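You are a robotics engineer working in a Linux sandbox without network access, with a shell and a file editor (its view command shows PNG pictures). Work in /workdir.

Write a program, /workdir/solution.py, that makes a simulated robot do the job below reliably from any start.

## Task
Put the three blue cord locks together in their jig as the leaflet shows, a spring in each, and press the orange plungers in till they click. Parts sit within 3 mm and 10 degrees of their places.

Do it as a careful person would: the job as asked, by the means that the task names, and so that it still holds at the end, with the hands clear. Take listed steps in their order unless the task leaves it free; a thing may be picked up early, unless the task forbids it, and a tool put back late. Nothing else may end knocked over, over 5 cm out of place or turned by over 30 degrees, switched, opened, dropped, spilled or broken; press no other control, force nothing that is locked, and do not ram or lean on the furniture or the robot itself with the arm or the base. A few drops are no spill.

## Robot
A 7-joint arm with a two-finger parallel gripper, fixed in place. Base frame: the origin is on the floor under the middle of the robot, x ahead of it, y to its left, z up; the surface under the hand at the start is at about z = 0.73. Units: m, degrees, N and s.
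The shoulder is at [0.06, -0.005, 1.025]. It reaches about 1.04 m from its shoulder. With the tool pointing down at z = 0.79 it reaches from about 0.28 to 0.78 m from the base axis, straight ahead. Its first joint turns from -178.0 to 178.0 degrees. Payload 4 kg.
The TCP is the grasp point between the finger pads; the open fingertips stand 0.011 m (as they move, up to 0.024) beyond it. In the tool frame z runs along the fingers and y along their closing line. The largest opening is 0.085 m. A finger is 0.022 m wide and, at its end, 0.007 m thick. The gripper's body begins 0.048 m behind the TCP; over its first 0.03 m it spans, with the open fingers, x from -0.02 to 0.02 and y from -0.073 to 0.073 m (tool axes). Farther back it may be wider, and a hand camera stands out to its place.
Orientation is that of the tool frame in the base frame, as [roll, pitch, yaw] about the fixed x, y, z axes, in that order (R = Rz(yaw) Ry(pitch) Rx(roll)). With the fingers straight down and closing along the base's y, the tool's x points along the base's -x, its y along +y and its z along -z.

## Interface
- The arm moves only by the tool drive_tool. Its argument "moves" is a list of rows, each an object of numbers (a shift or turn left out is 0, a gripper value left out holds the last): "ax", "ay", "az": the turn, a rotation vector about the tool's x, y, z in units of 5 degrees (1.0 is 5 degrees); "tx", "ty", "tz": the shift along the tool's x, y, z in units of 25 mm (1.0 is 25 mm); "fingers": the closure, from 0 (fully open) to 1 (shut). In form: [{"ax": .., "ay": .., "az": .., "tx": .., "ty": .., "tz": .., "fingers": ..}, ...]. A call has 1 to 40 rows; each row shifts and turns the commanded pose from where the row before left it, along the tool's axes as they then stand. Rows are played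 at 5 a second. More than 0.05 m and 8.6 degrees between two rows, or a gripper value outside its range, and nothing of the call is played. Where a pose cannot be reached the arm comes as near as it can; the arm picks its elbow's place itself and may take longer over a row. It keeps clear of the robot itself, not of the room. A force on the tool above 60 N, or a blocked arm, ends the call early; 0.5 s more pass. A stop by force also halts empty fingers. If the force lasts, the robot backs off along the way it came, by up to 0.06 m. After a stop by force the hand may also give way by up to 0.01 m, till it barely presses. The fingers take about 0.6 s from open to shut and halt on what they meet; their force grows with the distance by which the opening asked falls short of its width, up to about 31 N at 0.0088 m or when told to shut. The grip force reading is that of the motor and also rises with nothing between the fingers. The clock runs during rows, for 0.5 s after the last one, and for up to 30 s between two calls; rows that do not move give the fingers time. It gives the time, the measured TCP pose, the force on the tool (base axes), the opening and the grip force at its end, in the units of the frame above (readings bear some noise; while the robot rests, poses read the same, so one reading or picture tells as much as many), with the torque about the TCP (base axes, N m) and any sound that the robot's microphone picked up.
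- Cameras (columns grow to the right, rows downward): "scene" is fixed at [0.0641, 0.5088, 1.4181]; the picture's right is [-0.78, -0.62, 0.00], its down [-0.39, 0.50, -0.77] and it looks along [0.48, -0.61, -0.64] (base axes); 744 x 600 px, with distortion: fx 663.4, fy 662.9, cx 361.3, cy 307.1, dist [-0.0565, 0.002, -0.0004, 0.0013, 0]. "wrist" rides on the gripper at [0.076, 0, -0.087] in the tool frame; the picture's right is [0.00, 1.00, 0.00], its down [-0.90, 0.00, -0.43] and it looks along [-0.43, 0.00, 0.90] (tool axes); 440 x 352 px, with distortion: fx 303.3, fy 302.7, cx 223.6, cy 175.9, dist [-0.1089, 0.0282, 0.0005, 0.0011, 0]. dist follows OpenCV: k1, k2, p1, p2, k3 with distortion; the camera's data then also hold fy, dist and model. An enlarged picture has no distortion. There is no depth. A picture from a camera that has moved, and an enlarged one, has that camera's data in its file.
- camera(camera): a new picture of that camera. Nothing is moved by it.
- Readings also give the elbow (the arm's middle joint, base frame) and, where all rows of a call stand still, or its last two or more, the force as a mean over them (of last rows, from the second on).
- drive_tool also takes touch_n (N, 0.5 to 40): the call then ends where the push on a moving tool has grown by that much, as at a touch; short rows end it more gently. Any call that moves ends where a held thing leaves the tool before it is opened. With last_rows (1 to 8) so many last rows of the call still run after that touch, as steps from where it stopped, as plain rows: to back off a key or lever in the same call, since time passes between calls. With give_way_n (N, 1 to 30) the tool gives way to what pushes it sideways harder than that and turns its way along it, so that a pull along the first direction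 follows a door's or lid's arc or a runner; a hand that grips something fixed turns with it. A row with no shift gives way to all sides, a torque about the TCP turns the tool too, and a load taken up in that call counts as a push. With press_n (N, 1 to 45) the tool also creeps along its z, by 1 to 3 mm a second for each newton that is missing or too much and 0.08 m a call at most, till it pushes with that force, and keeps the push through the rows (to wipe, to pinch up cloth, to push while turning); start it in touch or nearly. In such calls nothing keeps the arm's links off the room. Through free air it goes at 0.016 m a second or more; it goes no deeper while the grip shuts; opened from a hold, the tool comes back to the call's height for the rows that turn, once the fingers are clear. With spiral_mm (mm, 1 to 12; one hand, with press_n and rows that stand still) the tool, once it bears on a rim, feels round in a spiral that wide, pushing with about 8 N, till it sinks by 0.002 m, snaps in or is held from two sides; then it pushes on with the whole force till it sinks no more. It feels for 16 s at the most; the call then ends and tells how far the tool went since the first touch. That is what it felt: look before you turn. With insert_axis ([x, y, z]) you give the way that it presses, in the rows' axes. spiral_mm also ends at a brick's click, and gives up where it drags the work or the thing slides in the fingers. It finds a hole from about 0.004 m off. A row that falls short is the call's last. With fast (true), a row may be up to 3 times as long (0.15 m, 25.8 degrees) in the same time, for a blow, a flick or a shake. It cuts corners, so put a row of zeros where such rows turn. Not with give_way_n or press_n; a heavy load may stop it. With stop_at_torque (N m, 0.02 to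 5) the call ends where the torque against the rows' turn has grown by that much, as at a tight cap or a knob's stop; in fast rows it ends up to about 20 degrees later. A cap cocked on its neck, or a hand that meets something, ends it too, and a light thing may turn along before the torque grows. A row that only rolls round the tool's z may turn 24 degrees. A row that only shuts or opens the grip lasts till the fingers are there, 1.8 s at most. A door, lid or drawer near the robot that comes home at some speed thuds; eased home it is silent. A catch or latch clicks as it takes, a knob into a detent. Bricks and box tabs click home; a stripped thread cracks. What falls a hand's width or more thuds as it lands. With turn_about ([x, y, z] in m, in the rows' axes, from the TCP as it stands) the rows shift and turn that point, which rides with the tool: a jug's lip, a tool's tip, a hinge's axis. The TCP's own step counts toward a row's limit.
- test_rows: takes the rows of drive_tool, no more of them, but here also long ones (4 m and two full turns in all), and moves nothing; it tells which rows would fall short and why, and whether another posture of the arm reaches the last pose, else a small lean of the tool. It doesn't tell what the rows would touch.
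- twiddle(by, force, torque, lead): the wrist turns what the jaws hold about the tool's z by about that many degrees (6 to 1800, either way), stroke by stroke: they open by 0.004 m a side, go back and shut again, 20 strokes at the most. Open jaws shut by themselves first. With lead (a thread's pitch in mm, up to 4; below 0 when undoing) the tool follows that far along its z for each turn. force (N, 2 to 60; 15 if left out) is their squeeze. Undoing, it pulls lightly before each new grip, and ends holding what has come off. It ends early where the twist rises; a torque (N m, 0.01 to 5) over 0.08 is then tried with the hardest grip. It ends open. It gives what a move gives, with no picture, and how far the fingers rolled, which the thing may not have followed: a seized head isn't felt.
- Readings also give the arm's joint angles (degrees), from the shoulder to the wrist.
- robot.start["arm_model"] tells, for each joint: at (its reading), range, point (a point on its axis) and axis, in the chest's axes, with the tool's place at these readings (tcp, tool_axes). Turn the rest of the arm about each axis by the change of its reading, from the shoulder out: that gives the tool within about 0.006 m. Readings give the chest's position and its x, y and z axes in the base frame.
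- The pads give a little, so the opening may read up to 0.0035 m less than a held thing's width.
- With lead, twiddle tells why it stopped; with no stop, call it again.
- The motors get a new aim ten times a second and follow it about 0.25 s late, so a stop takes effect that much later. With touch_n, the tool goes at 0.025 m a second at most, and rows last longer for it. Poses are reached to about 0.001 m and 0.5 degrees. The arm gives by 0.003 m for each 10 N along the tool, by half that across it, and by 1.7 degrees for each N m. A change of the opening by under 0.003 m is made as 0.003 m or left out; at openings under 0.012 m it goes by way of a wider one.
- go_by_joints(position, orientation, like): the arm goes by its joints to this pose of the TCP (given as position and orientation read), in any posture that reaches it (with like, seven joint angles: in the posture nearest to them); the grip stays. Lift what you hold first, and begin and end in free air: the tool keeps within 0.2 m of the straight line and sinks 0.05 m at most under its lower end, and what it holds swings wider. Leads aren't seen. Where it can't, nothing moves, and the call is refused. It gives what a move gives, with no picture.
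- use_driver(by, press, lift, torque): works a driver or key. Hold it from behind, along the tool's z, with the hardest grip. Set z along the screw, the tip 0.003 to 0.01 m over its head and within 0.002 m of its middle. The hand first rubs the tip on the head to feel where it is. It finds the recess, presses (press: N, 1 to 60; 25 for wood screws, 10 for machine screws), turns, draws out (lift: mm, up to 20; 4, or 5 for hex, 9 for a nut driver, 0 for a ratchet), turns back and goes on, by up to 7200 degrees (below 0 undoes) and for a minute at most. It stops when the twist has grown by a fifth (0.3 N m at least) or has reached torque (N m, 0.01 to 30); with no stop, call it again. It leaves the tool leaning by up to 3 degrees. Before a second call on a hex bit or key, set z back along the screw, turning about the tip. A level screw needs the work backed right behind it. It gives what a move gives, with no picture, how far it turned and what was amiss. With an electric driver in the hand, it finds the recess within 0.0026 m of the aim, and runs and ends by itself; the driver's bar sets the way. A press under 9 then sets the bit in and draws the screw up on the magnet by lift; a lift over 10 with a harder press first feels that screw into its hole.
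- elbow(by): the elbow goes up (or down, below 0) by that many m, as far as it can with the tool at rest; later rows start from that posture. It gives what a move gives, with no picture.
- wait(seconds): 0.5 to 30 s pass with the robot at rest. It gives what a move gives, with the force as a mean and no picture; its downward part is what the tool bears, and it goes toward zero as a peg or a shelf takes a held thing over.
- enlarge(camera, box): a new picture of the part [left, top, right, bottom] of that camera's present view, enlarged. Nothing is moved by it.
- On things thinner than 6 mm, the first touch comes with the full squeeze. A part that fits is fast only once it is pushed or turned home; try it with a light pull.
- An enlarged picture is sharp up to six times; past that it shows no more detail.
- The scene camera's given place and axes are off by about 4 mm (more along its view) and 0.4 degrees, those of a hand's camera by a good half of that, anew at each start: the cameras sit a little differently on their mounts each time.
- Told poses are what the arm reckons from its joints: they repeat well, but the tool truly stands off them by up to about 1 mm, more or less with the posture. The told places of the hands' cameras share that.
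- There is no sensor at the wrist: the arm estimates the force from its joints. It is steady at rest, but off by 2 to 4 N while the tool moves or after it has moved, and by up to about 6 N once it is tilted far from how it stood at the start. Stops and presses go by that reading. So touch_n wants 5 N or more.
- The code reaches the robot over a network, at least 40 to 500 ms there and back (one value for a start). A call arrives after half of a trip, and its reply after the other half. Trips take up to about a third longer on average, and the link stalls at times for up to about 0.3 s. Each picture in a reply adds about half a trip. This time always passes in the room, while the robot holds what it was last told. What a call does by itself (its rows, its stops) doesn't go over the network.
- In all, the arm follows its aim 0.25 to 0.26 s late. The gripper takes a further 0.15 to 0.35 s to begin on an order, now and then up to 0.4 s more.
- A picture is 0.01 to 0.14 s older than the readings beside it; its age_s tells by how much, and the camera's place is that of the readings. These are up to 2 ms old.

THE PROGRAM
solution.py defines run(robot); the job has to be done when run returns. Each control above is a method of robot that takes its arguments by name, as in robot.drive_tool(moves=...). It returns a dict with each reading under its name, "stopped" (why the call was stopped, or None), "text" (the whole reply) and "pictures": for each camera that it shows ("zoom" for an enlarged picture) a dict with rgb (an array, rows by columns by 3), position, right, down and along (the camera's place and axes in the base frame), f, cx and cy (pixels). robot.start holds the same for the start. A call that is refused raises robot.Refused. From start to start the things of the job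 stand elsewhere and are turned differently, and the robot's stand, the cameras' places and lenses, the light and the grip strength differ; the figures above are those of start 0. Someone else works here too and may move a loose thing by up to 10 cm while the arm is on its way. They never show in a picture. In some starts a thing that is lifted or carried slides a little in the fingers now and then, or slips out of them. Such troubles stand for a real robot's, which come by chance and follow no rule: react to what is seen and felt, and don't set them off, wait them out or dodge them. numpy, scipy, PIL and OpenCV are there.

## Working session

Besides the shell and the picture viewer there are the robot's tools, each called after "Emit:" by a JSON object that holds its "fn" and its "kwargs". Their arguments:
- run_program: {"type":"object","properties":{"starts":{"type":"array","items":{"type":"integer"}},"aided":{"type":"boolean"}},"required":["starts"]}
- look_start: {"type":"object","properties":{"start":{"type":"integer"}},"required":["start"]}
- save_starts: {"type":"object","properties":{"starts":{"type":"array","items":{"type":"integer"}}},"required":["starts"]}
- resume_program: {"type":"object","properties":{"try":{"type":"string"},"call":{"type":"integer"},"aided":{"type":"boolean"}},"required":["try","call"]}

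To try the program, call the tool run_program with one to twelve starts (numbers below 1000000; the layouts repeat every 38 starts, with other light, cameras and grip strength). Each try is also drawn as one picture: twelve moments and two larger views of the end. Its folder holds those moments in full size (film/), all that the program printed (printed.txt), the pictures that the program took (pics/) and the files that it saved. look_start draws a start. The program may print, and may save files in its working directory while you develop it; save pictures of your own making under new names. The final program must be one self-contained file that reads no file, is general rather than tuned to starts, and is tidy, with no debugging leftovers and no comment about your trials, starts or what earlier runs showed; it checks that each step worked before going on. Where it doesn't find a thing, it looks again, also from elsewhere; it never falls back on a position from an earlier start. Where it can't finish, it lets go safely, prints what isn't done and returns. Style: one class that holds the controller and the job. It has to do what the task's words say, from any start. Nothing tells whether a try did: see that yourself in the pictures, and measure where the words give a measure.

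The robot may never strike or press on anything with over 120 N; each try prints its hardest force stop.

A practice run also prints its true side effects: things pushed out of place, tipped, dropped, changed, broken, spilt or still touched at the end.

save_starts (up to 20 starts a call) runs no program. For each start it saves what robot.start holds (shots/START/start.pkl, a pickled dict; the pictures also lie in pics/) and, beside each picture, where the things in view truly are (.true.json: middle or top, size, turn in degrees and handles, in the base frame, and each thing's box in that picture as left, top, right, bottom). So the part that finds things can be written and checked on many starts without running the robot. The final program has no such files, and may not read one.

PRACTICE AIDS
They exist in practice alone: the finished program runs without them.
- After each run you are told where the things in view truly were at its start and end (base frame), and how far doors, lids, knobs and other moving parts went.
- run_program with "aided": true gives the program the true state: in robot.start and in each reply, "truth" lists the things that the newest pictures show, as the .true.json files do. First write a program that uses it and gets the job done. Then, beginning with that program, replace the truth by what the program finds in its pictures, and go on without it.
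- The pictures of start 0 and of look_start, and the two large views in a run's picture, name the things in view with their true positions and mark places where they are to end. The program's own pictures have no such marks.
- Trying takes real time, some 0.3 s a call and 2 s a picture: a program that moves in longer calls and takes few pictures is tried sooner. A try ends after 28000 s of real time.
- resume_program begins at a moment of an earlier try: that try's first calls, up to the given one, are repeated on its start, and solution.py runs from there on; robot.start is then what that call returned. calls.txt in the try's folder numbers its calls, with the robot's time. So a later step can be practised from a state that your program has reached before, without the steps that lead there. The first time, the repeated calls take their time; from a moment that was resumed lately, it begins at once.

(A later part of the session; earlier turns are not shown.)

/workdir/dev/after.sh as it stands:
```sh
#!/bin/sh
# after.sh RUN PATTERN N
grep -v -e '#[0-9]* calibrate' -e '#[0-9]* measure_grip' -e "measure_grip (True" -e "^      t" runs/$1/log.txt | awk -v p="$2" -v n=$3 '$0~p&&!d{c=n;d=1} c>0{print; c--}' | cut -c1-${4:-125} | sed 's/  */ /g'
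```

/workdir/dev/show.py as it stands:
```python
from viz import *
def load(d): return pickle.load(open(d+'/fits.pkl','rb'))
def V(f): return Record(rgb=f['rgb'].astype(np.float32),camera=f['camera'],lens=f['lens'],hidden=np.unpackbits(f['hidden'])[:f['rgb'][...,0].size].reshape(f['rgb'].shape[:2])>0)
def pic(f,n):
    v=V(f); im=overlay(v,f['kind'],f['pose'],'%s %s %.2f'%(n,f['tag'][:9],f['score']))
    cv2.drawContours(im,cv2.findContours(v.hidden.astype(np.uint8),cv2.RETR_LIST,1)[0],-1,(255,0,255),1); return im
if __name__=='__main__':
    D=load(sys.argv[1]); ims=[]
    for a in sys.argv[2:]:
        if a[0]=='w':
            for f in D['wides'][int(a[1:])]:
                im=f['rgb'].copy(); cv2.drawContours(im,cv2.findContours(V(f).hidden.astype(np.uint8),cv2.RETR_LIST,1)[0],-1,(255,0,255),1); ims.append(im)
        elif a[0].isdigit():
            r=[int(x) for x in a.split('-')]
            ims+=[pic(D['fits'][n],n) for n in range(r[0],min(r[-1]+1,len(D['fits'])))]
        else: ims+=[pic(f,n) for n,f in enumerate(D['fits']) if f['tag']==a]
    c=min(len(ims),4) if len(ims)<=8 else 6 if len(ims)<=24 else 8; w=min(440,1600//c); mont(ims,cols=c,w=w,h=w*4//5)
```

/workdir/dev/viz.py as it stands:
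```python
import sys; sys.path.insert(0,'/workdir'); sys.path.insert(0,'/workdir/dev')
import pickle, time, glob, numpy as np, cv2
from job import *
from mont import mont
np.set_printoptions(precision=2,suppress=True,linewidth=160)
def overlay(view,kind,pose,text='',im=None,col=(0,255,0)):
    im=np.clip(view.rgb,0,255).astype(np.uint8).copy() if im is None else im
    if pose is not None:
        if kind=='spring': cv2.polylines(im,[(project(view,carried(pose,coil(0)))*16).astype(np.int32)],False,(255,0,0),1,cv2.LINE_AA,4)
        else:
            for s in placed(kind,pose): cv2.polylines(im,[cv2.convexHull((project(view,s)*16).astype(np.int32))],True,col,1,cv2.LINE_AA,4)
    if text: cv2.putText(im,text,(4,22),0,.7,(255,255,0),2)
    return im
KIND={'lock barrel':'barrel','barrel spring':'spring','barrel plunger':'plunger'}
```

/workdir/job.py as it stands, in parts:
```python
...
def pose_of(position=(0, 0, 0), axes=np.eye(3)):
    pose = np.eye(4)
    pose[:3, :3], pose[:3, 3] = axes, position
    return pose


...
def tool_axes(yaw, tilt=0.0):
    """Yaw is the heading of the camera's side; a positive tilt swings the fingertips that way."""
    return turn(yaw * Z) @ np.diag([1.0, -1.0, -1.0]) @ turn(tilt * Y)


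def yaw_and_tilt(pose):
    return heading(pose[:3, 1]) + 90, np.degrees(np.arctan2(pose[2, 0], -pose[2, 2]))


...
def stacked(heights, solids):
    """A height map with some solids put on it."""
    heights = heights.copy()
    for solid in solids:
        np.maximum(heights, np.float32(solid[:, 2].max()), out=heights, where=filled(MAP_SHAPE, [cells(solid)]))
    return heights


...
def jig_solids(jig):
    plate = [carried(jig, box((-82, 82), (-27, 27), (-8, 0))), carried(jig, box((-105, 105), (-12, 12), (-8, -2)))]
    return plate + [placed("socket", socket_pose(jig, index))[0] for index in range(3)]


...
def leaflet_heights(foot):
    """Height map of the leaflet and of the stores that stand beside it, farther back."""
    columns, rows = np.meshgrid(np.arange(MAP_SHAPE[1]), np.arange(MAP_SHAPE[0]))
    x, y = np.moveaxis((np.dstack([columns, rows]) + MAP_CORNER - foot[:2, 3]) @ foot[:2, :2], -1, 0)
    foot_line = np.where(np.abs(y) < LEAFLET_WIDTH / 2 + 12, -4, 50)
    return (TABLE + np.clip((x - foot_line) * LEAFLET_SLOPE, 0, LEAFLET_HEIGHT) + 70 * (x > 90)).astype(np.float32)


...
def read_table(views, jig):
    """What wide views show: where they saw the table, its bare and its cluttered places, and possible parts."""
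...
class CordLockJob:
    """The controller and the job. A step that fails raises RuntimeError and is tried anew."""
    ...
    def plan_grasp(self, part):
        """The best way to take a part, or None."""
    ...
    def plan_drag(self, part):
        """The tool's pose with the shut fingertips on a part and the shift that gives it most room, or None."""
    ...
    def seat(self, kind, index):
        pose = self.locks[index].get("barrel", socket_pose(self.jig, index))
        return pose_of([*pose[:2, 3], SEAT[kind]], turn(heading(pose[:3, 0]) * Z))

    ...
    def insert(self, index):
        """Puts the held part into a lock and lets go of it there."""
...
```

```bash
cd /workdir && dev/after.sh 022_start13 "DROP spring" 90 150
```

```text
 DROP spring 1 [ 4.6 -1.6] 808
t383 recover
t383 check_lock spring 1
 #87 check_lock spring 0.38 [607. 129.1 741. ] ax[0.0, 0.0, 1.0] h-31
 #88 check_lock spring 0.86 [613.6 130. 771.3] ax[-0.71, 0.01, 0.71] h89
t386 right_spring
 #89 check_lock spring 0.34 [611.5 129.1 741. ] ax[0.0, 0.0, 1.0] h-31
 #90 check_lock spring 0.84 [602.7 130.6 772.4] ax[0.82, -0.01, 0.57] h101
t404 right_spring
 #91 check_lock spring 0.18 [608.7 132.2 741.1] ax[0.0, 0.19, 0.98] h150
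 #92 check_lock spring 0.91 [618.2 131.4 777. ] ax[-1.0, 0.01, 0.0] h-91
t421 right_spring
 #93 check_lock spring 0.36 [611.7 129.6 741. ] ax[0.0, 0.0, 1.0] h-31
 #94 check_lock spring 0.83 [603.9 131.4 771.9] ax[0.77, -0.01, 0.64] h102
t439 search_near spring[613.6 129.5]
 wide12 [('p', 568, 106, 0.42), ('p', 572, 1, 0.42), ('p', 679, 132, 0.4), ('s', 358, 143, 0.61), ('s', 642, -119, 0.42), ('s', 494, 195, 0.42), ('
t444 check_spot spring[358. 143.]
 #95 check_spot spring 0.39 [355.9 128.4 736. ] ax[1.0, -0.0, 0.0] h90
t449 check_spot spring[494. 195.]
 #96 check_spot spring 0.34 [492.7 185. 730. ] ax[0.0, 0.0, 1.0] h150
t452 check_spot spring[361. 74.]
 #97 check_spot spring 0.37 [356.1 61.7 736. ] ax[1.0, -0.0, 0.0] h90
t455 scan_jig
 #98 scan_jig spring 0.00 [601.2 69.1 744. ] ax[0.99, -0.16, 0.0] h-99
 #99 scan_jig spring 0.00 [601.5 123.6 744. ] ax[0.99, -0.16, 0.0] h-99
 #100 scan_jig spring 0.46 [588.2 134.1 738. ] ax[0.0, 0.0, 1.0] h60
 #101 scan_jig spring 0.57 [608.7 229.8 738. ] ax[0.0, 0.0, 1.0] h-150
 #102 scan_jig spring 0.57 [608.7 229. 736. ] ax[0.0, 0.0, 1.0] h-150
 #103 scan_jig spring 0.59 [608.7 226.7 730. ] ax[0.0, 0.0, 1.0] h-150
 plan_grasp spring [ 642.8 -119.5 737. ] yaw/tilt [90. 0.] w 12 gap 8 direct True rest 0 cost 0.3
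t468 pick spring[ 642.8 -119.5 738. ]
 wide13 [('s', 641, -120, 0.72), ('p', 574, -16, 0.14), ('s', 587, -221, 0.15), ('s', 376, -212, 0.16)]
 #104 pick spring 0.91 [ 643. -119.3 730. ] ax[0.0, 0.0, 1.0] h-150
 #105 pick spring 0.94 [ 643. -119.6 730. ] ax[0.0, 0.0, 1.0] h180
 plan_grasp spring [ 643. -119.6 737. ] yaw/tilt [90. 0.] w 12 gap 8 direct True rest 0 cost 0.3
t493 insert 1
 #107 insert seated barrel 0.68 [608.6 130.3 738.1] ax[-0.0, -0.0, 1.0] h90
 lower_into (False, 'foot-seat', array([ 1.7, 1.1, 39.1]), 'F', array([ 0.1, 0.3, -1.9]))
 lower_into (False, 'foot-seat', array([-1.2, -0.5, 33.5]), 'F', array([1.2, 1.7, 2.1]))
 !! insert RuntimeError('the spring does not go in') [606.1 131.2 805.9] [-22.3, 61.5, -56.5, 81.9, 40.5, 56.1, 52.9]
t515 recover
t516 put_down 0.0
 wide14 [('p', 570, -8, 0.85), ('p', 568, 103, 0.82), ('p', 678, 126, 0.76), ('s', 810, -110, 0.33), ('s', 628, 40, 0.17), ('s', 856, -88, 0.18)]
t527 check_lock spring 1
 #112 check_lock spring 0.44 [611.8 129.1 741. ] ax[0.0, 0.0, 1.0] h-31
 #113 check_lock spring 0.87 [605.1 130.6 771.3] ax[0.71, -0.01, 0.71] h112
t531 right_spring
 #114 check_lock spring 0.44 [611.7 128.8 741. ] ax[0.0, 0.0, 1.0] h-31
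 #115 check_lock spring 0.86 [603.6 130.4 771.3] ax[0.71, -0.01, 0.71] h89
t553 right_spring
 #116 check_lock spring 0.41 [611.7 129.3 741. ] ax[0.0, 0.0, 1.0] h-31
 #117 check_lock spring 0.86 [603.1 131.1 771.9] ax[0.77, -0.01, 0.64] h76
t571 right_spring
 #118 check_lock spring 0.90 [608.7 130.6 741. ] ax[0.0, 0.0, 1.0] h29
 plan_grasp spring [688.8 10.8 737. ] yaw/tilt [90. 0.] w 12 gap 8 direct True rest 0 cost 0.2
t588 pick spring[688.8 10.8 738. ]
 wide15 [('p', 571, -8, 0.84), ('p', 569, 103, 0.75), ('s', 687, 16, 0.7), ('s', 499, 68, 0.56), ('s', 478, 85, 0.48), ('s', 723, -211, 0.27)]
 #119 pick spring 0.90 [687.7 17. 730. ] ax[0.0, 0.0, 1.0] h180
 #120 pick spring 0.93 [687.7 16.4 730. ] ax[0.0, 0.0, 1.0] h180
 plan_grasp spring [687.7 16.4 737. ] yaw/tilt [90. 0.] w 12 gap 8 direct True rest 0 cost 0.2
t610 insert 2
 #122 insert seated barrel 0.85 [609.2 186.1 738.1] ax[-0.0, -0.0, 1.0] h89
 lower_into (True, 'foot-seat', array([ 0.3, -0.3, 26.4]), 'F', array([ 0.6, -0.2, -0.2]))
t621 check_lock spring 2
 #124 check_lock spring 0.90 [609.4 186.3 741. ] ax[0.0, 0.0, 1.0] h29
 plan_grasp plunger [566.7 99.2 752. ] yaw/tilt [30.2 0. ] w 19 gap 8 direct True rest 0 cost 0.6
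t624 pick plunger[570.1 101.3 746. ]
 wide16 [('p', 571, -8, 0.82), ('p', 569, 100, 0.73), ('s', 364, 142, 0.84), ('p', 673, 124, 0.44), ('s', 499, 69, 0.4), ('s', 495, 196, 0.4), ('s'
t631 check_spot spring[499. 69.]
 #125 check_spot spring 0.34 [482.9 69.9 736. ] ax[1.0, -0.0, 0.0] h-90
 #126 pick plunger 0.80 [570.5 101.4 730. ] ax[0.0, -0.0, 1.0] h30
 #127 pick plunger 0.76 [572. 104.2 737.9] ax[0.0, 0.0, 1.0] h30
 #128 pick plunger 0.82 [570.2 101.2 730. ] ax[0.0, -0.0, 1.0] h30
 #129 pick plunger 0.78 [573.2 103.1 737.9] ax[0.0, -0.0, 1.0] h30
 plan_grasp plunger [566.8 99.2 752. ] yaw/tilt [30.5 0. ] w 19 gap 8 direct True rest 0 cost 0.4
t648 insert 0
 #133 insert seated barrel 0.80 [609.2 76.3 738.1] ax[-0.0, -0.0, 1.0] h89
 lower_into (True, 'foot-seat', array([-0. , -0.4, 1.2]), 'F', array([ 0.3, -0.4, 2.5]))
t664 check_lock plunger 0
 #137 check_lock seated plunger 0.90 [609. 75.4 757.6] ax[-0.0, 0.0, 1.0] h89
 plan_grasp plunger [678.1 126.7 752. ] yaw/tilt [13.6 0. ] w 19 gap 8 direct True rest 0 cost 0.3
t665 pick plunger[678.1 126.8 746. ]
 wide17 [('p', 678, 129, 0.54), ('s', 497, 70, 0.52), ('s', 495, 196, 0.42), ('s', 368, 195, 0.6), ('s', 677, 140, 0.21), ('s', 637, 217, 0.16), ('
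 #138 pick plunger 0.95 [678. 127. 730.] ax[-0.0, -0.0, 1.0] h14
 #139 pick plunger 0.89 [678.1 126.7 730.1] ax[-0.0, -0.0, 1.0] h14
 plan_grasp plunger [678.1 126.7 752.1] yaw/tilt [14.5 0. ] w 19 gap 8 direct True rest 0 cost 0.1
 DROP plunger 1 [-9.3 16.6] 804
t696 recover
t696 check_lock plunger 1
 #140 check_lock seated plunger 0.19 [611. 130.6 757.5] ax[0.0, -0.0, 1.0] h89
```

```bash
cd /workdir && python3 dev/show.py runs/022_start13 88 90 92 94 113 115 117 118; for r in 24 17 23 26 8; do echo == $r; grep -B3 -A3 right_spring runs/022_start$r/log.txt | grep -v "^      t" | cut -c1-120; done
```

```text
== 24
t553 check_lock spring 0
    #113 check_lock spring 0.52 [656.6  27.5 741. ] ax[0.0, 0.0, 1.0] h151
    #114 check_lock spring 0.83 [652.6  25.7 770.1] ax[0.5, 0.01, 0.87] h65
t557 right_spring
    #115 check_lock spring 0.38 [661.1  26.8 741. ] ax[0.0, 0.0, 1.0] h151
    #116 check_lock spring 0.83 [663.7  25.5 772.4] ax[-0.82, -0.02, 0.57] h-123
t575 right_spring
    #117 check_lock spring 0.40 [660.9  26.8 741. ] ax[0.0, 0.0, 1.0] h151
    #118 check_lock spring 0.82 [663.2  25.5 771.9] ax[-0.77, -0.02, 0.64] h-163
t594 right_spring
    #119 check_lock spring 0.37 [661.1  26.3 741. ] ax[0.0, 0.0, 1.0] h151
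    #120 check_lock spring 0.84 [664.4  25.  772.4] ax[-0.82, -0.02, 0.57] h-123
t615 search_near spring[659.7  27.4]
--
t712 check_lock spring 0
    #138 check_lock spring 0.41 [661.1  25.8 741. ] ax[0.0, 0.0, 1.0] h151
    #139 check_lock spring 0.81 [662.3  24.7 771.3] ax[-0.71, -0.02, 0.71] h-111
t717 right_spring
    #140 check_lock spring 0.37 [661.1  25.8 741. ] ax[0.0, 0.0, 1.0] h151
    #141 check_lock spring 0.83 [664.2  24.7 772.4] ax[-0.82, -0.02, 0.57] h-123
t737 right_spring
    #142 check_lock spring 0.92 [658.9  25.1 741. ] ax[0.0, 0.0, 1.0] h151
   plan_grasp spring [558.6 -60.3 737. ] yaw/tilt [-90.   0.] w 12 gap 8 direct True rest 0 cost 0.2
t757 pick spring[558.5 -60.3 738. ]
== 17
t330 check_lock spring 1
    #73 check_lock spring 0.45 [710.4 -21.1 741. ] ax[0.0, 0.0, 1.0] h151
    #74 check_lock spring 0.79 [706.9 -23.2 770.1] ax[0.49, 0.08, 0.87] h126
t334 right_spring
    #75 check_lock spring 0.92 [708.8 -20.6 741. ] ax[0.0, 0.0, 1.0] h-149
   plan_grasp spring [513.2  89.2 737. ] yaw/tilt [-90.   0.] w 12 gap 8 direct True rest 0 cost 0.3
t353 pick spring[513.2  89.2 738. ]
== 23
t449 check_lock spring 1
    #95 check_lock spring 0.48 [555.8 -72.7 741. ] ax[0.0, 0.0, 1.0] h-30
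    #96 check_lock spring 0.87 [562.4 -70.8 771.3] ax[-0.71, 0.0, 0.71] h-90
t453 right_spring
    #97 check_lock spring 0.60 [555.7 -72.7 741. ] ax[0.0, 0.0, 1.0] h-90
    #98 check_lock spring 0.91 [559.3 -71.  770.1] ax[-0.5, 0.0, 0.87] h-34
t470 right_spring
    #99 check_lock spring 0.92 [557.8 -71.  741. ] ax[0.0, 0.0, 1.0] h30
   plan_grasp spring [ 513.8 -352.1  737. ] yaw/tilt [90.  0.] w 12 gap 8 direct True rest 0 cost 0.3
t487 pick spring[ 513.8 -352.1  738. ]
== 26
t394 check_lock spring 1
    #72 check_lock spring 0.41 [655.5 -69.9 741. ] ax[0.0, 0.0, 1.0] h-29
    #73 check_lock spring 0.84 [661.4 -67.8 771.3] ax[-0.71, -0.02, 0.71] h-66
t399 right_spring
    #74 check_lock spring 0.89 [658.2 -69.9 741. ] ax[0.0, 0.0, 1.0] h31
   plan_grasp spring [517.7  95.9 737. ] yaw/tilt [90.  0.] w 12 gap 8 direct True rest 0 cost 0.2
t422 pick spring[517.7  95.9 738. ]
== 8
t424 check_lock spring 1
    #90 check_lock spring 0.39 [655.7 132.6 741. ] ax[0.0, 0.0, 1.0] h151
    #91 check_lock spring 0.79 [651.5 130.9 770.1] ax[0.5, 0.0, 0.87] h91
t428 right_spring
    #92 check_lock spring 0.93 [658.2 131.4 741. ] ax[0.0, 0.0, 1.0] h91
   plan_grasp spring [539.7 394.7 737. ] yaw/tilt [-90.   0.] w 12 gap 8 direct True rest 0 cost 0.3
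t448 pick spring[539.7 394.7 738. ]
```

View /tmp/m.png

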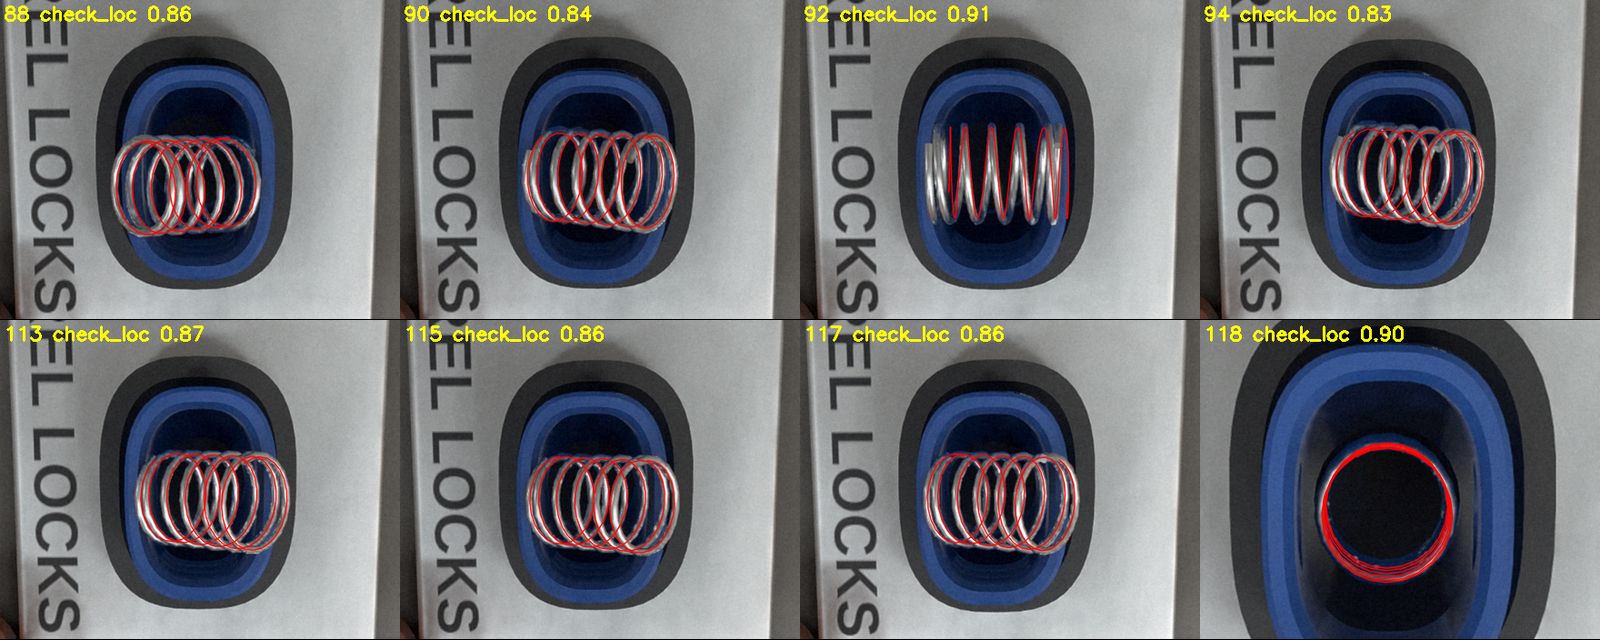

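```bash
cd /workdir && dev/after.sh 022_start19 "DROP spring" 60 150 | grep -v check_spot; cat dev/t10.py; cat dev/t11.py
```

```text
 DROP spring 2 [-49.3 -8.3] 793
t489 recover
t489 search_near spring[508.7 126.1]
 wide17 [('p', 577, 228, 0.76), ('p', 508, 217, 0.74), ('p', 644, 89, 0.7), ('s', 305, 142, 0.5), ('s', 445, 142, 0.42), ('s', 452, 43, 0.41), ('s'
t504 scan_jig
 plan_grasp spring [467.5 32.5 731.2] yaw/tilt [-33. 0.] w 12 gap 3 direct False rest -90 cost 19.4
t504 pick spring[457.4 39. 736. ]
 wide18 [('s', 312, 4, 0.76), ('s', 454, 42, 0.53), ('s', 446, 17, 0.41), ('s', 233, 30, 0.65), ('s', 310, 32, 0.33), ('p', 506, 182, 0.19), ('s', 
 #116 pick spring 0.88 [451.1 43.5 736. ] ax[0.81, -0.59, 0.0] h54
 #117 pick spring 0.86 [450.8 44. 736. ] ax[0.81, -0.59, 0.0] h54
 plan_grasp None
 !! pick RuntimeError('the fingers have no room at a spring') [458.3 39.6 830.7] [-9.1, 31.9, -20.8, 112.1, 17.7, 39.2, -55.9]
t517 recover
 plan_grasp None
t517 look_again spring
t517 check_lock spring 2
 #118 check_lock spring 0.49 [557.4 135.1 741.6] ax[-0.01, -0.37, 0.93] h26
 #119 check_lock spring 0.55 [556.8 135.3 777. ] ax[-1.0, 0.03, -0.0] h88
t530 survey -40
 wide19 [('p', 580, 228, 0.66), ('p', 646, 90, 0.65), ('p', 508, 223, 0.55), ('s', 408, 150, 0.4), ('s', 454, 42, 0.43), ('s', 445, 144, 0.41), ('s
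t577 scan_jig
 plan_grasp None
t577 look_again spring
t577 check_lock spring 2
 #125 check_lock spring 0.50 [557.4 135.1 741.6] ax[-0.01, -0.37, 0.93] h26
 #126 check_lock spring 0.55 [559.6 132.6 777. ] ax[-1.0, 0.03, -0.0] h-92
t587 survey 30
 wide20 [('p', 512, 215, 0.76), ('p', 579, 228, 0.67), ('s', 310, 85, 0.78), ('p', 645, 92, 0.54), ('s', 452, 42, 0.56), ('s', 446, 144, 0.49), ('s
"""planner: how many regrasps does a dropped part need"""
import sys,pickle,time
sys.path.insert(0,'/workdir');sys.path.insert(0,'/workdir/dev')
from show import *
import job
from collections import Counter
np.set_printoptions(precision=0,suppress=True)
D=load(sys.argv[1]); JIG,LEAF=D['jig'],D['leaflet']
def make(kind):
    j=CordLockJob.__new__(CordLockJob); j.jig,j.leaflet=JIG,LEAF; j.fixed_heights=stacked(leaflet_heights(LEAF),jig_solids(JIG)); j.ground_at=lambda xy:min(float(map_value(j.fixed_heights,xy)),PLATE)
    j.clutter=np.zeros(MAP_SHAPE,bool); j.bare=np.zeros(MAP_SHAPE,bool); j.bare[700+int(JIG[1,3])-380:700+int(JIG[1,3])+330,int(JIG[0,3])-100-240:]=True
    j.clutter[700+int(JIG[1,3])-80:700+int(JIG[1,3])+80,int(JIG[0,3])-100-152:int(JIG[0,3])-100-108]=True
    j.parts=[];j.failed_grasps=[];j.held=None;j.tool=pose_of([500,0,900],tool_axes(90));j.joints=[0,0,0,0,0,0,90]
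    j.locks=[{},{},{}]
    for i in range(3):
        for k in KINDS[:KINDS.index(kind)+(i<2)]: j.locks[i][k]=j.seat(k,i)
    return j
def trial(seed):
    rng=np.random.default_rng(seed); kind=KINDS[seed%3]; j=make(kind); r=rng.integers(len(RESTS[kind])+(kind=='barrel'))
    tip=RESTS[kind][r][0] if r<len(RESTS[kind]) else 180*X
    near=len(sys.argv)>3
    while True:
        xy=JIG[:2,3]+(rng.uniform([-60,-130],[60,130]) if near else rng.uniform([-200,-300],[130,300])); p=resting(kind,turn(rng.uniform(0,360)*Z)@turn(tip),xy,j.ground_at(xy))
        pts=carried(p,POINTS[kind])
        if (map_value(j.heights(0),pts)<=pts[:,2].min()+.1).all(): break
    part=Record(kind=kind,pose=p); j.parts=[part]; log=[]
    for n in range(6):
        g=j.plan_grasp(part)
        if g is None or g.cost>=22:
            t0=time.time(); d=j.plan_drag(part)
            if d is None: return kind,r,'nodrag',xy-JIG[:2,3],heading(p[:3,2]),log
            log.append(('drag',np.array(yaw_and_tilt(d[0])),d[1][:2],round(time.time()-t0,1))); q=shifted(part.pose,d[1]); c=middle(kind,q)
            part.pose=resting(kind,q[:3,:3],c,j.ground_at(c)); g=j.plan_grasp(part)
            return kind,r,'dragged %s'%(g and round(g.cost)),xy-JIG[:2,3],heading(p[:3,2]),log
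        if g.direct: return (kind,r,n) if not log or log[0][-1]!=HEIGHT[kind] else (kind,r,'ends',xy-JIG[:2,3],heading(p[:3,2]),log)
        log.append((round(yaw_and_tilt(g.tool)[1]),g.rest,round(g.cost),g.width))
        grip=np.linalg.inv(g.tool)@g.part; j.held=Record(kind=kind,grip=grip,width=g.width,tilt=yaw_and_tilt(g.tool)[1]); j.parts=[]; j.tool=g.tool; j.joints[6]=wrap(yaw_and_tilt(g.tool)[0]-bearing(wrist_of(g.tool)))
        try: t=j.free_place(g.rest)
        except RuntimeError: return kind,r,'noplace',xy-JIG[:2,3],heading(p[:3,2]),log
        j.tool=t; j.joints[6]=wrap(yaw_and_tilt(t)[0]-bearing(wrist_of(t))); q=t@grip
        if kind=='spring' and q[2,2]>0.9: q=resting(kind,np.eye(3),middle(kind,q),TABLE)
        part=Record(kind=kind,pose=q); j.parts=[part]; j.held=None
    return kind,r,'loop',xy-JIG[:2,3],heading(p[:3,2]),log
if __name__=='__main__':
    from multiprocessing import Pool
    R=Pool(2).map(trial,range(int(sys.argv[2])))
    print(JIG[:2,3],sorted(Counter((k,int(r),str(n)) for k,r,n,*_ in R).items()))
    print(Counter(str(x[2])[:7] for x in R))
    for x in [x for x in R if len(x)>3 and x[2]!='ends'][:25]: print(x[0],x[1],x[2],x[3],round(x[4]),x[5][:3])
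"""maps of a logged survey"""
import sys
sys.path.insert(0,'/workdir');sys.path.insert(0,'/workdir/dev')
from show import *
D=load(sys.argv[1]); views=[V(f) for f in D['wides'][int(sys.argv[2])]]
T=read_table(views,D['jig'])
rgb=np.dstack([mean_of(from_above(v,np.where(v.hidden,np.nan,v.rgb[...,c]),TABLE+4) for v in views) for c in range(3)])
im=np.nan_to_num(rgb).astype(np.uint8).copy()
cv2.drawContours(im,cv2.findContours(T.clutter.astype(np.uint8),cv2.RETR_LIST,1)[0],-1,(255,0,255),1)
for s in T.spots:
    c=tuple(int(x) for x in cells(s.xy)); col={'s':(0,160,0),'b':(0,0,255),'p':(255,0,0)}[s.kind[0]]
    cv2.circle(im,c,12,col,1); cv2.putText(im,'%.2f'%s.strength,(c[0]+12,c[1]),0,.35,col)
cv2.imwrite('/tmp/m.png',im[300:1100,150:850,::-1])
```

```bash
cd /workdir && dev/after.sh 022_start16 "DROP barrel" 42 150 | grep -v check_spot
```

```text
 DROP barrel 0 [-8.5 -2.1] 788
t130 recover
t130 check_lock barrel 0
 #26 check_lock seated barrel 0.41 [655.7 -25.5 738. ] ax[0.0, 0.0, 1.0] h89
t132 search_near barrel[649.1 -28.3]
 wide2 [('b', 665, -26, 0.95), ('p', 787, -17, 0.68), ('p', 697, -138, 0.6), ('s', 409, 44, 0.58), ('s', 573, -33, 0.37), ('s', 622, -126, 0.33), (
 plan_grasp barrel [662.3 -25. 751.2] yaw/tilt [-16.5 0. ] w 19 gap 8 direct False rest 90 cost 13.4
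t140 pick barrel[666.1 -26.2 762.7]
 wide3 [('b', 665, -23, 0.97), ('p', 696, -136, 0.73), ('b', 730, 100, 0.72), ('s', 622, -126, 0.56), ('s', 696, 117, 0.59), ('s', 414, -17, 0.52),
 #29 pick barrel 0.62 [649.8 -29.4 759.3] ax[0.98, 0.22, 0.0] h103
 #30 pick barrel 0.87 [650.6 -24.9 745.5] ax[0.83, 0.02, 0.56] h92
 #31 pick barrel 0.57 [667.8 -24.4 774.6] ax[-0.03, -0.09, -1.0] h8
 #32 pick barrel 0.55 [652.5 -26.7 759.4] ax[1.0, 0.09, 0.0] h95
 #33 pick barrel 0.51 [685.5 -26.2 750.7] ax[-1.0, -0.1, 0.0] h-103
 #34 pick barrel 0.62 [653.7 -26.8 757.8] ax[0.97, 0.08, 0.25] h93
 plan_grasp barrel [674.9 -25. 754.7] yaw/tilt [ 2.9 15. ] w 26 gap 8 direct False rest -90 cost 14.5
t170 put_down -90.0
 !! put_down RuntimeError('there is no free place on the table') [668.2 -26. 808.7] [-24.1, 51.5, -37.1, 86.9, 44.2, 40.0, -26.9]
t170 recover
t172 put_down -54.99590722265157
 wide4 [('s', 573, -35, 0.58), ('s', 622, -128, 0.38), ('s', 409, -22, 0.53), ('s', 411, -64, 0.42), ('p', 681, -127, 0.24), ('s', 680, -123, 0.26)
 plan_grasp barrel [730.1 115.1 754.1] yaw/tilt [75.4 0. ] w 19 gap 8 direct True rest 0 cost 0.2
t189 pick barrel[730.2 115.1 748.1]
 wide5 [('b', 545, -97, 0.95), ('b', 731, 114, 0.85), ('p', 631, 214, 0.77), ('p', 696, -144, 0.81), ('s', 693, 116, 0.76), ('s', 509, 93, 0.33), (
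 #44 pick barrel 0.89 [730.4 115. 730.1] ax[-0.0, -0.0, 1.0] h75
 #45 pick barrel 0.88 [730.2 115.3 730.1] ax[-0.0, -0.0, 1.0] h76
 plan_grasp barrel [730.2 115.3 754.1] yaw/tilt [75.6 0. ] w 19 gap 8 direct True rest 0 cost 0.2
t211 insert 0
 #49 insert socket 0.76 [658.3 -25.1 738.3] ax[-0.0, -0.0, 1.0] h90
 lower_into (True, 'foot-seat', array([0.7, 0. , 1.5]), 'F', array([-0.4, 1.2, 1.5]))
t226 check_lock barrel 0
 #53 check_lock seated barrel 0.83 [659. -25.5 738.1] ax[-0.0, -0.0, 1.0] h90
 plan_grasp barrel [ 539.2 -104.3 746.3] yaw/tilt [ 76.2 -25. ] w 26 gap 8 direct False rest 0 cost 7.0
 plan_grasp barrel [722. 293.2 754. ] yaw/tilt [84.6 10. ] w 19 gap 8 direct False rest 0 cost 5.4
t227 pick barrel[722.1 293.2 748. ]
 wide6 [('b', 722, 293, 0.86), ('p', 628, 214, 0.66), ('s', 691, 126, 0.29), ('s', 694, 105, 0.23), ('s', 547, 97, 0.64), ('s', 526, 72, 0.65), ('s
 #54 pick barrel 0.89 [721.7 293.1 730.1] ax[-0.0, -0.0, 1.0] h84
 #55 pick barrel 0.89 [721.7 293.3 730.1] ax[-0.0, -0.0, 1.0] h85
 plan_grasp barrel [721.6 293.2 754.1] yaw/tilt [84.5 10. ] w 19 gap 8 direct False rest 0 cost 5.4
```

```bash
cd /workdir && python3 dev/t11.py runs/022_start19 19 && python3 - <<'E'
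import cv2
im=cv2.imread('/tmp/m.png'); # map rows y -400..400, cols x 250..950
c=im[400-40:400+200,100:400]
cv2.imwrite('/tmp/m2.png',cv2.resize(c,None,fx=3.5,fy=3.5,interpolation=cv2.INTER_CUBIC))
E
python3 dev/show.py runs/022_start19 116 117
```

```text
(no output)
```

View /tmp/m2.png

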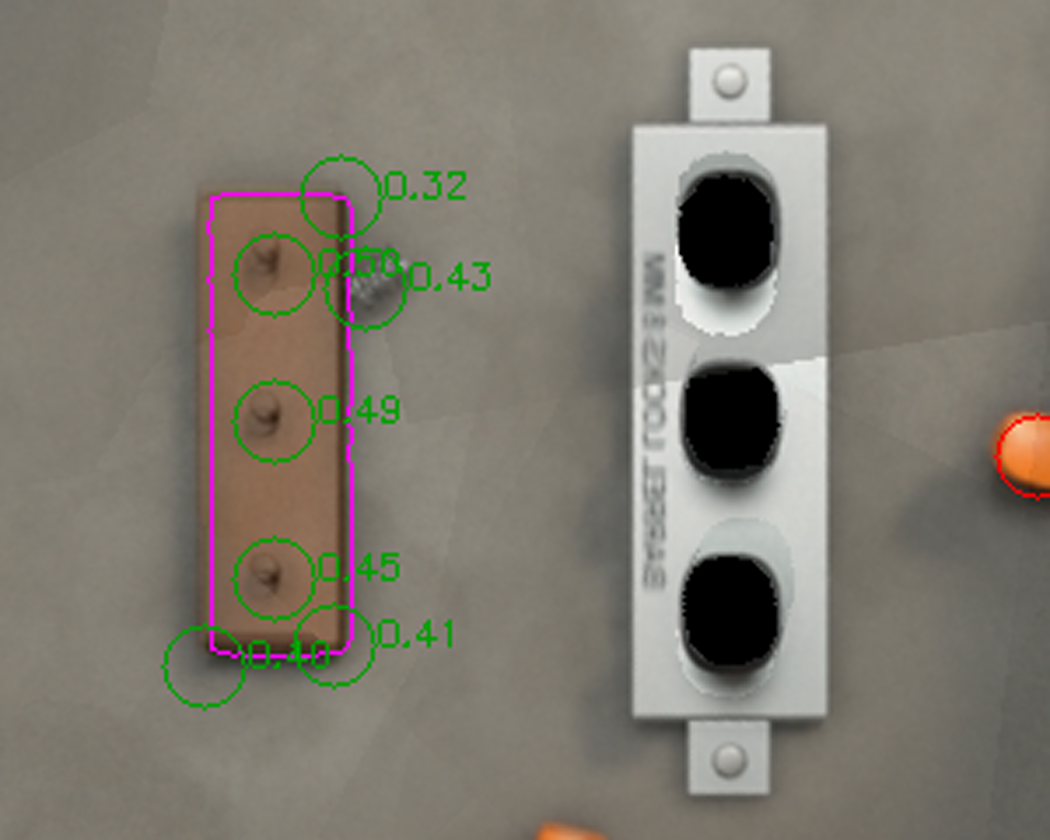

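View /tmp/m.png

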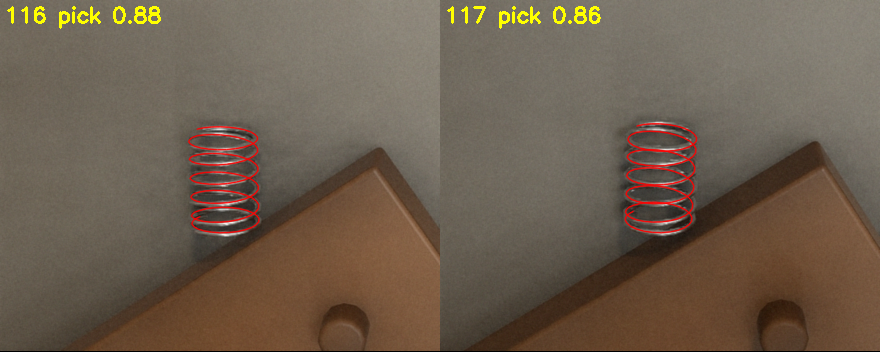

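```bash
cd /workdir && cat > dev/t14.py <<'E'
import sys
sys.path.insert(0,'/workdir');sys.path.insert(0,'/workdir/dev')
from show import *
import job
np.set_printoptions(precision=1,suppress=True)
D=load('runs/022_start19'); JIG,LEAF=D['jig'],D['leaflet']
j=CordLockJob.__new__(CordLockJob); j.jig,j.leaflet=JIG,LEAF; j.fixed_heights=stacked(leaflet_heights(LEAF),jig_solids(JIG))
T=read_table([V(f) for f in D['wides'][19]],JIG); j.clutter=T.clutter; j.bare=T.bare
j.failed_grasps=[];j.held=None;j.tool=pose_of([500,0,900],tool_axes(90));j.joints=[0,0,0,0,0,0,90]
j.locks=[{'barrel':None} for _ in range(3)]; j.locks=[{},{},{}]
for i in range(3): j.locks[i]['barrel']=j.seat('barrel',i)
part=Record(kind='spring',pose=D['fits'][117]['pose']); j.parts=[part]
print(j.plan_grasp(part)); import time; t=time.time(); d=j.plan_drag(part); print(d and (np.array(yaw_and_tilt(d[0])),d[1]),time.time()-t)
E
python3 dev/t14.py; grep -n -e "#12[0-9]" -e "#13[0-9]" runs/022_start19/log.txt | cut -c1-130 | head -20
```

```text
None
None 0.420299768447876
266:    #120 check_spot spring 0.34 [393.1 138.9 736. ] ax[1.0, -0.0, 0.0] h90
268:    #121 check_spot spring 0.90 [450.8  43.6 736. ] ax[0.81, -0.59, 0.0] h54
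270:    #122 check_spot plunger 0.94 [577.3 226.7 730. ] ax[0.0, -0.0, 1.0] h6
272:    #123 check_spot plunger 0.94 [642.9  88.  730. ] ax[0.0, -0.0, 1.0] h15
274:    #124 check_spot plunger 0.93 [513.7 197.5 736.3] ax[-0.25, 0.96, 0.14] h-165
279:    #125 check_lock spring 0.50 [557.4 135.1 741.6] ax[-0.01, -0.37, 0.93] h26
280:    #126 check_lock spring 0.55 [559.6 132.6 777. ] ax[-1.0, 0.03, -0.0] h-92
284:    #127 check_spot spring 0.39 [301.5  74.1 736. ] ax[0.99, -0.16, 0.0] h126
286:    #128 check_spot spring 0.88 [450.6  43.1 736. ] ax[0.87, -0.5, 0.0] h60
288:    #129 check_spot plunger 0.93 [513.9 197.4 736.4] ax[-0.25, 0.96, 0.14] h-165
290:    #130 check_spot plunger 0.95 [577.4 227.  730. ] ax[-0.0, -0.0, 1.0] h6
292:    #131 check_spot plunger 0.95 [642.7  88.2 730. ] ax[0.0, -0.0, 1.0] h15
297:    #132 check_lock spring 0.50 [557.6 135.1 741.6] ax[-0.01, -0.37, 0.93] h26
298:    #133 check_lock spring 0.55 [559.8 132.3 777. ] ax[-1.0, 0.03, -0.0] h20
302:    #134 check_spot spring 0.28 [440.7 138.  730. ] ax[0.0, 0.0, 1.0] h60
304:    #135 check_spot spring 0.89 [450.7  43.6 736. ] ax[0.81, -0.59, 0.0] h-108
306:    #136 check_spot plunger 0.94 [513.7 197.6 736.3] ax[-0.25, 0.96, 0.14] h-165
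308:    #137 check_spot plunger 0.94 [577.4 226.9 730. ] ax[0.0, -0.0, 1.0] h6
310:    #138 check_spot plunger 0.94 [642.6  88.1 730. ] ax[0.0, -0.0, 1.0] h15
315:    #139 check_lock spring 0.51 [557.6 135.3 741.6] ax[-0.01, -0.37, 0.93] h26
```

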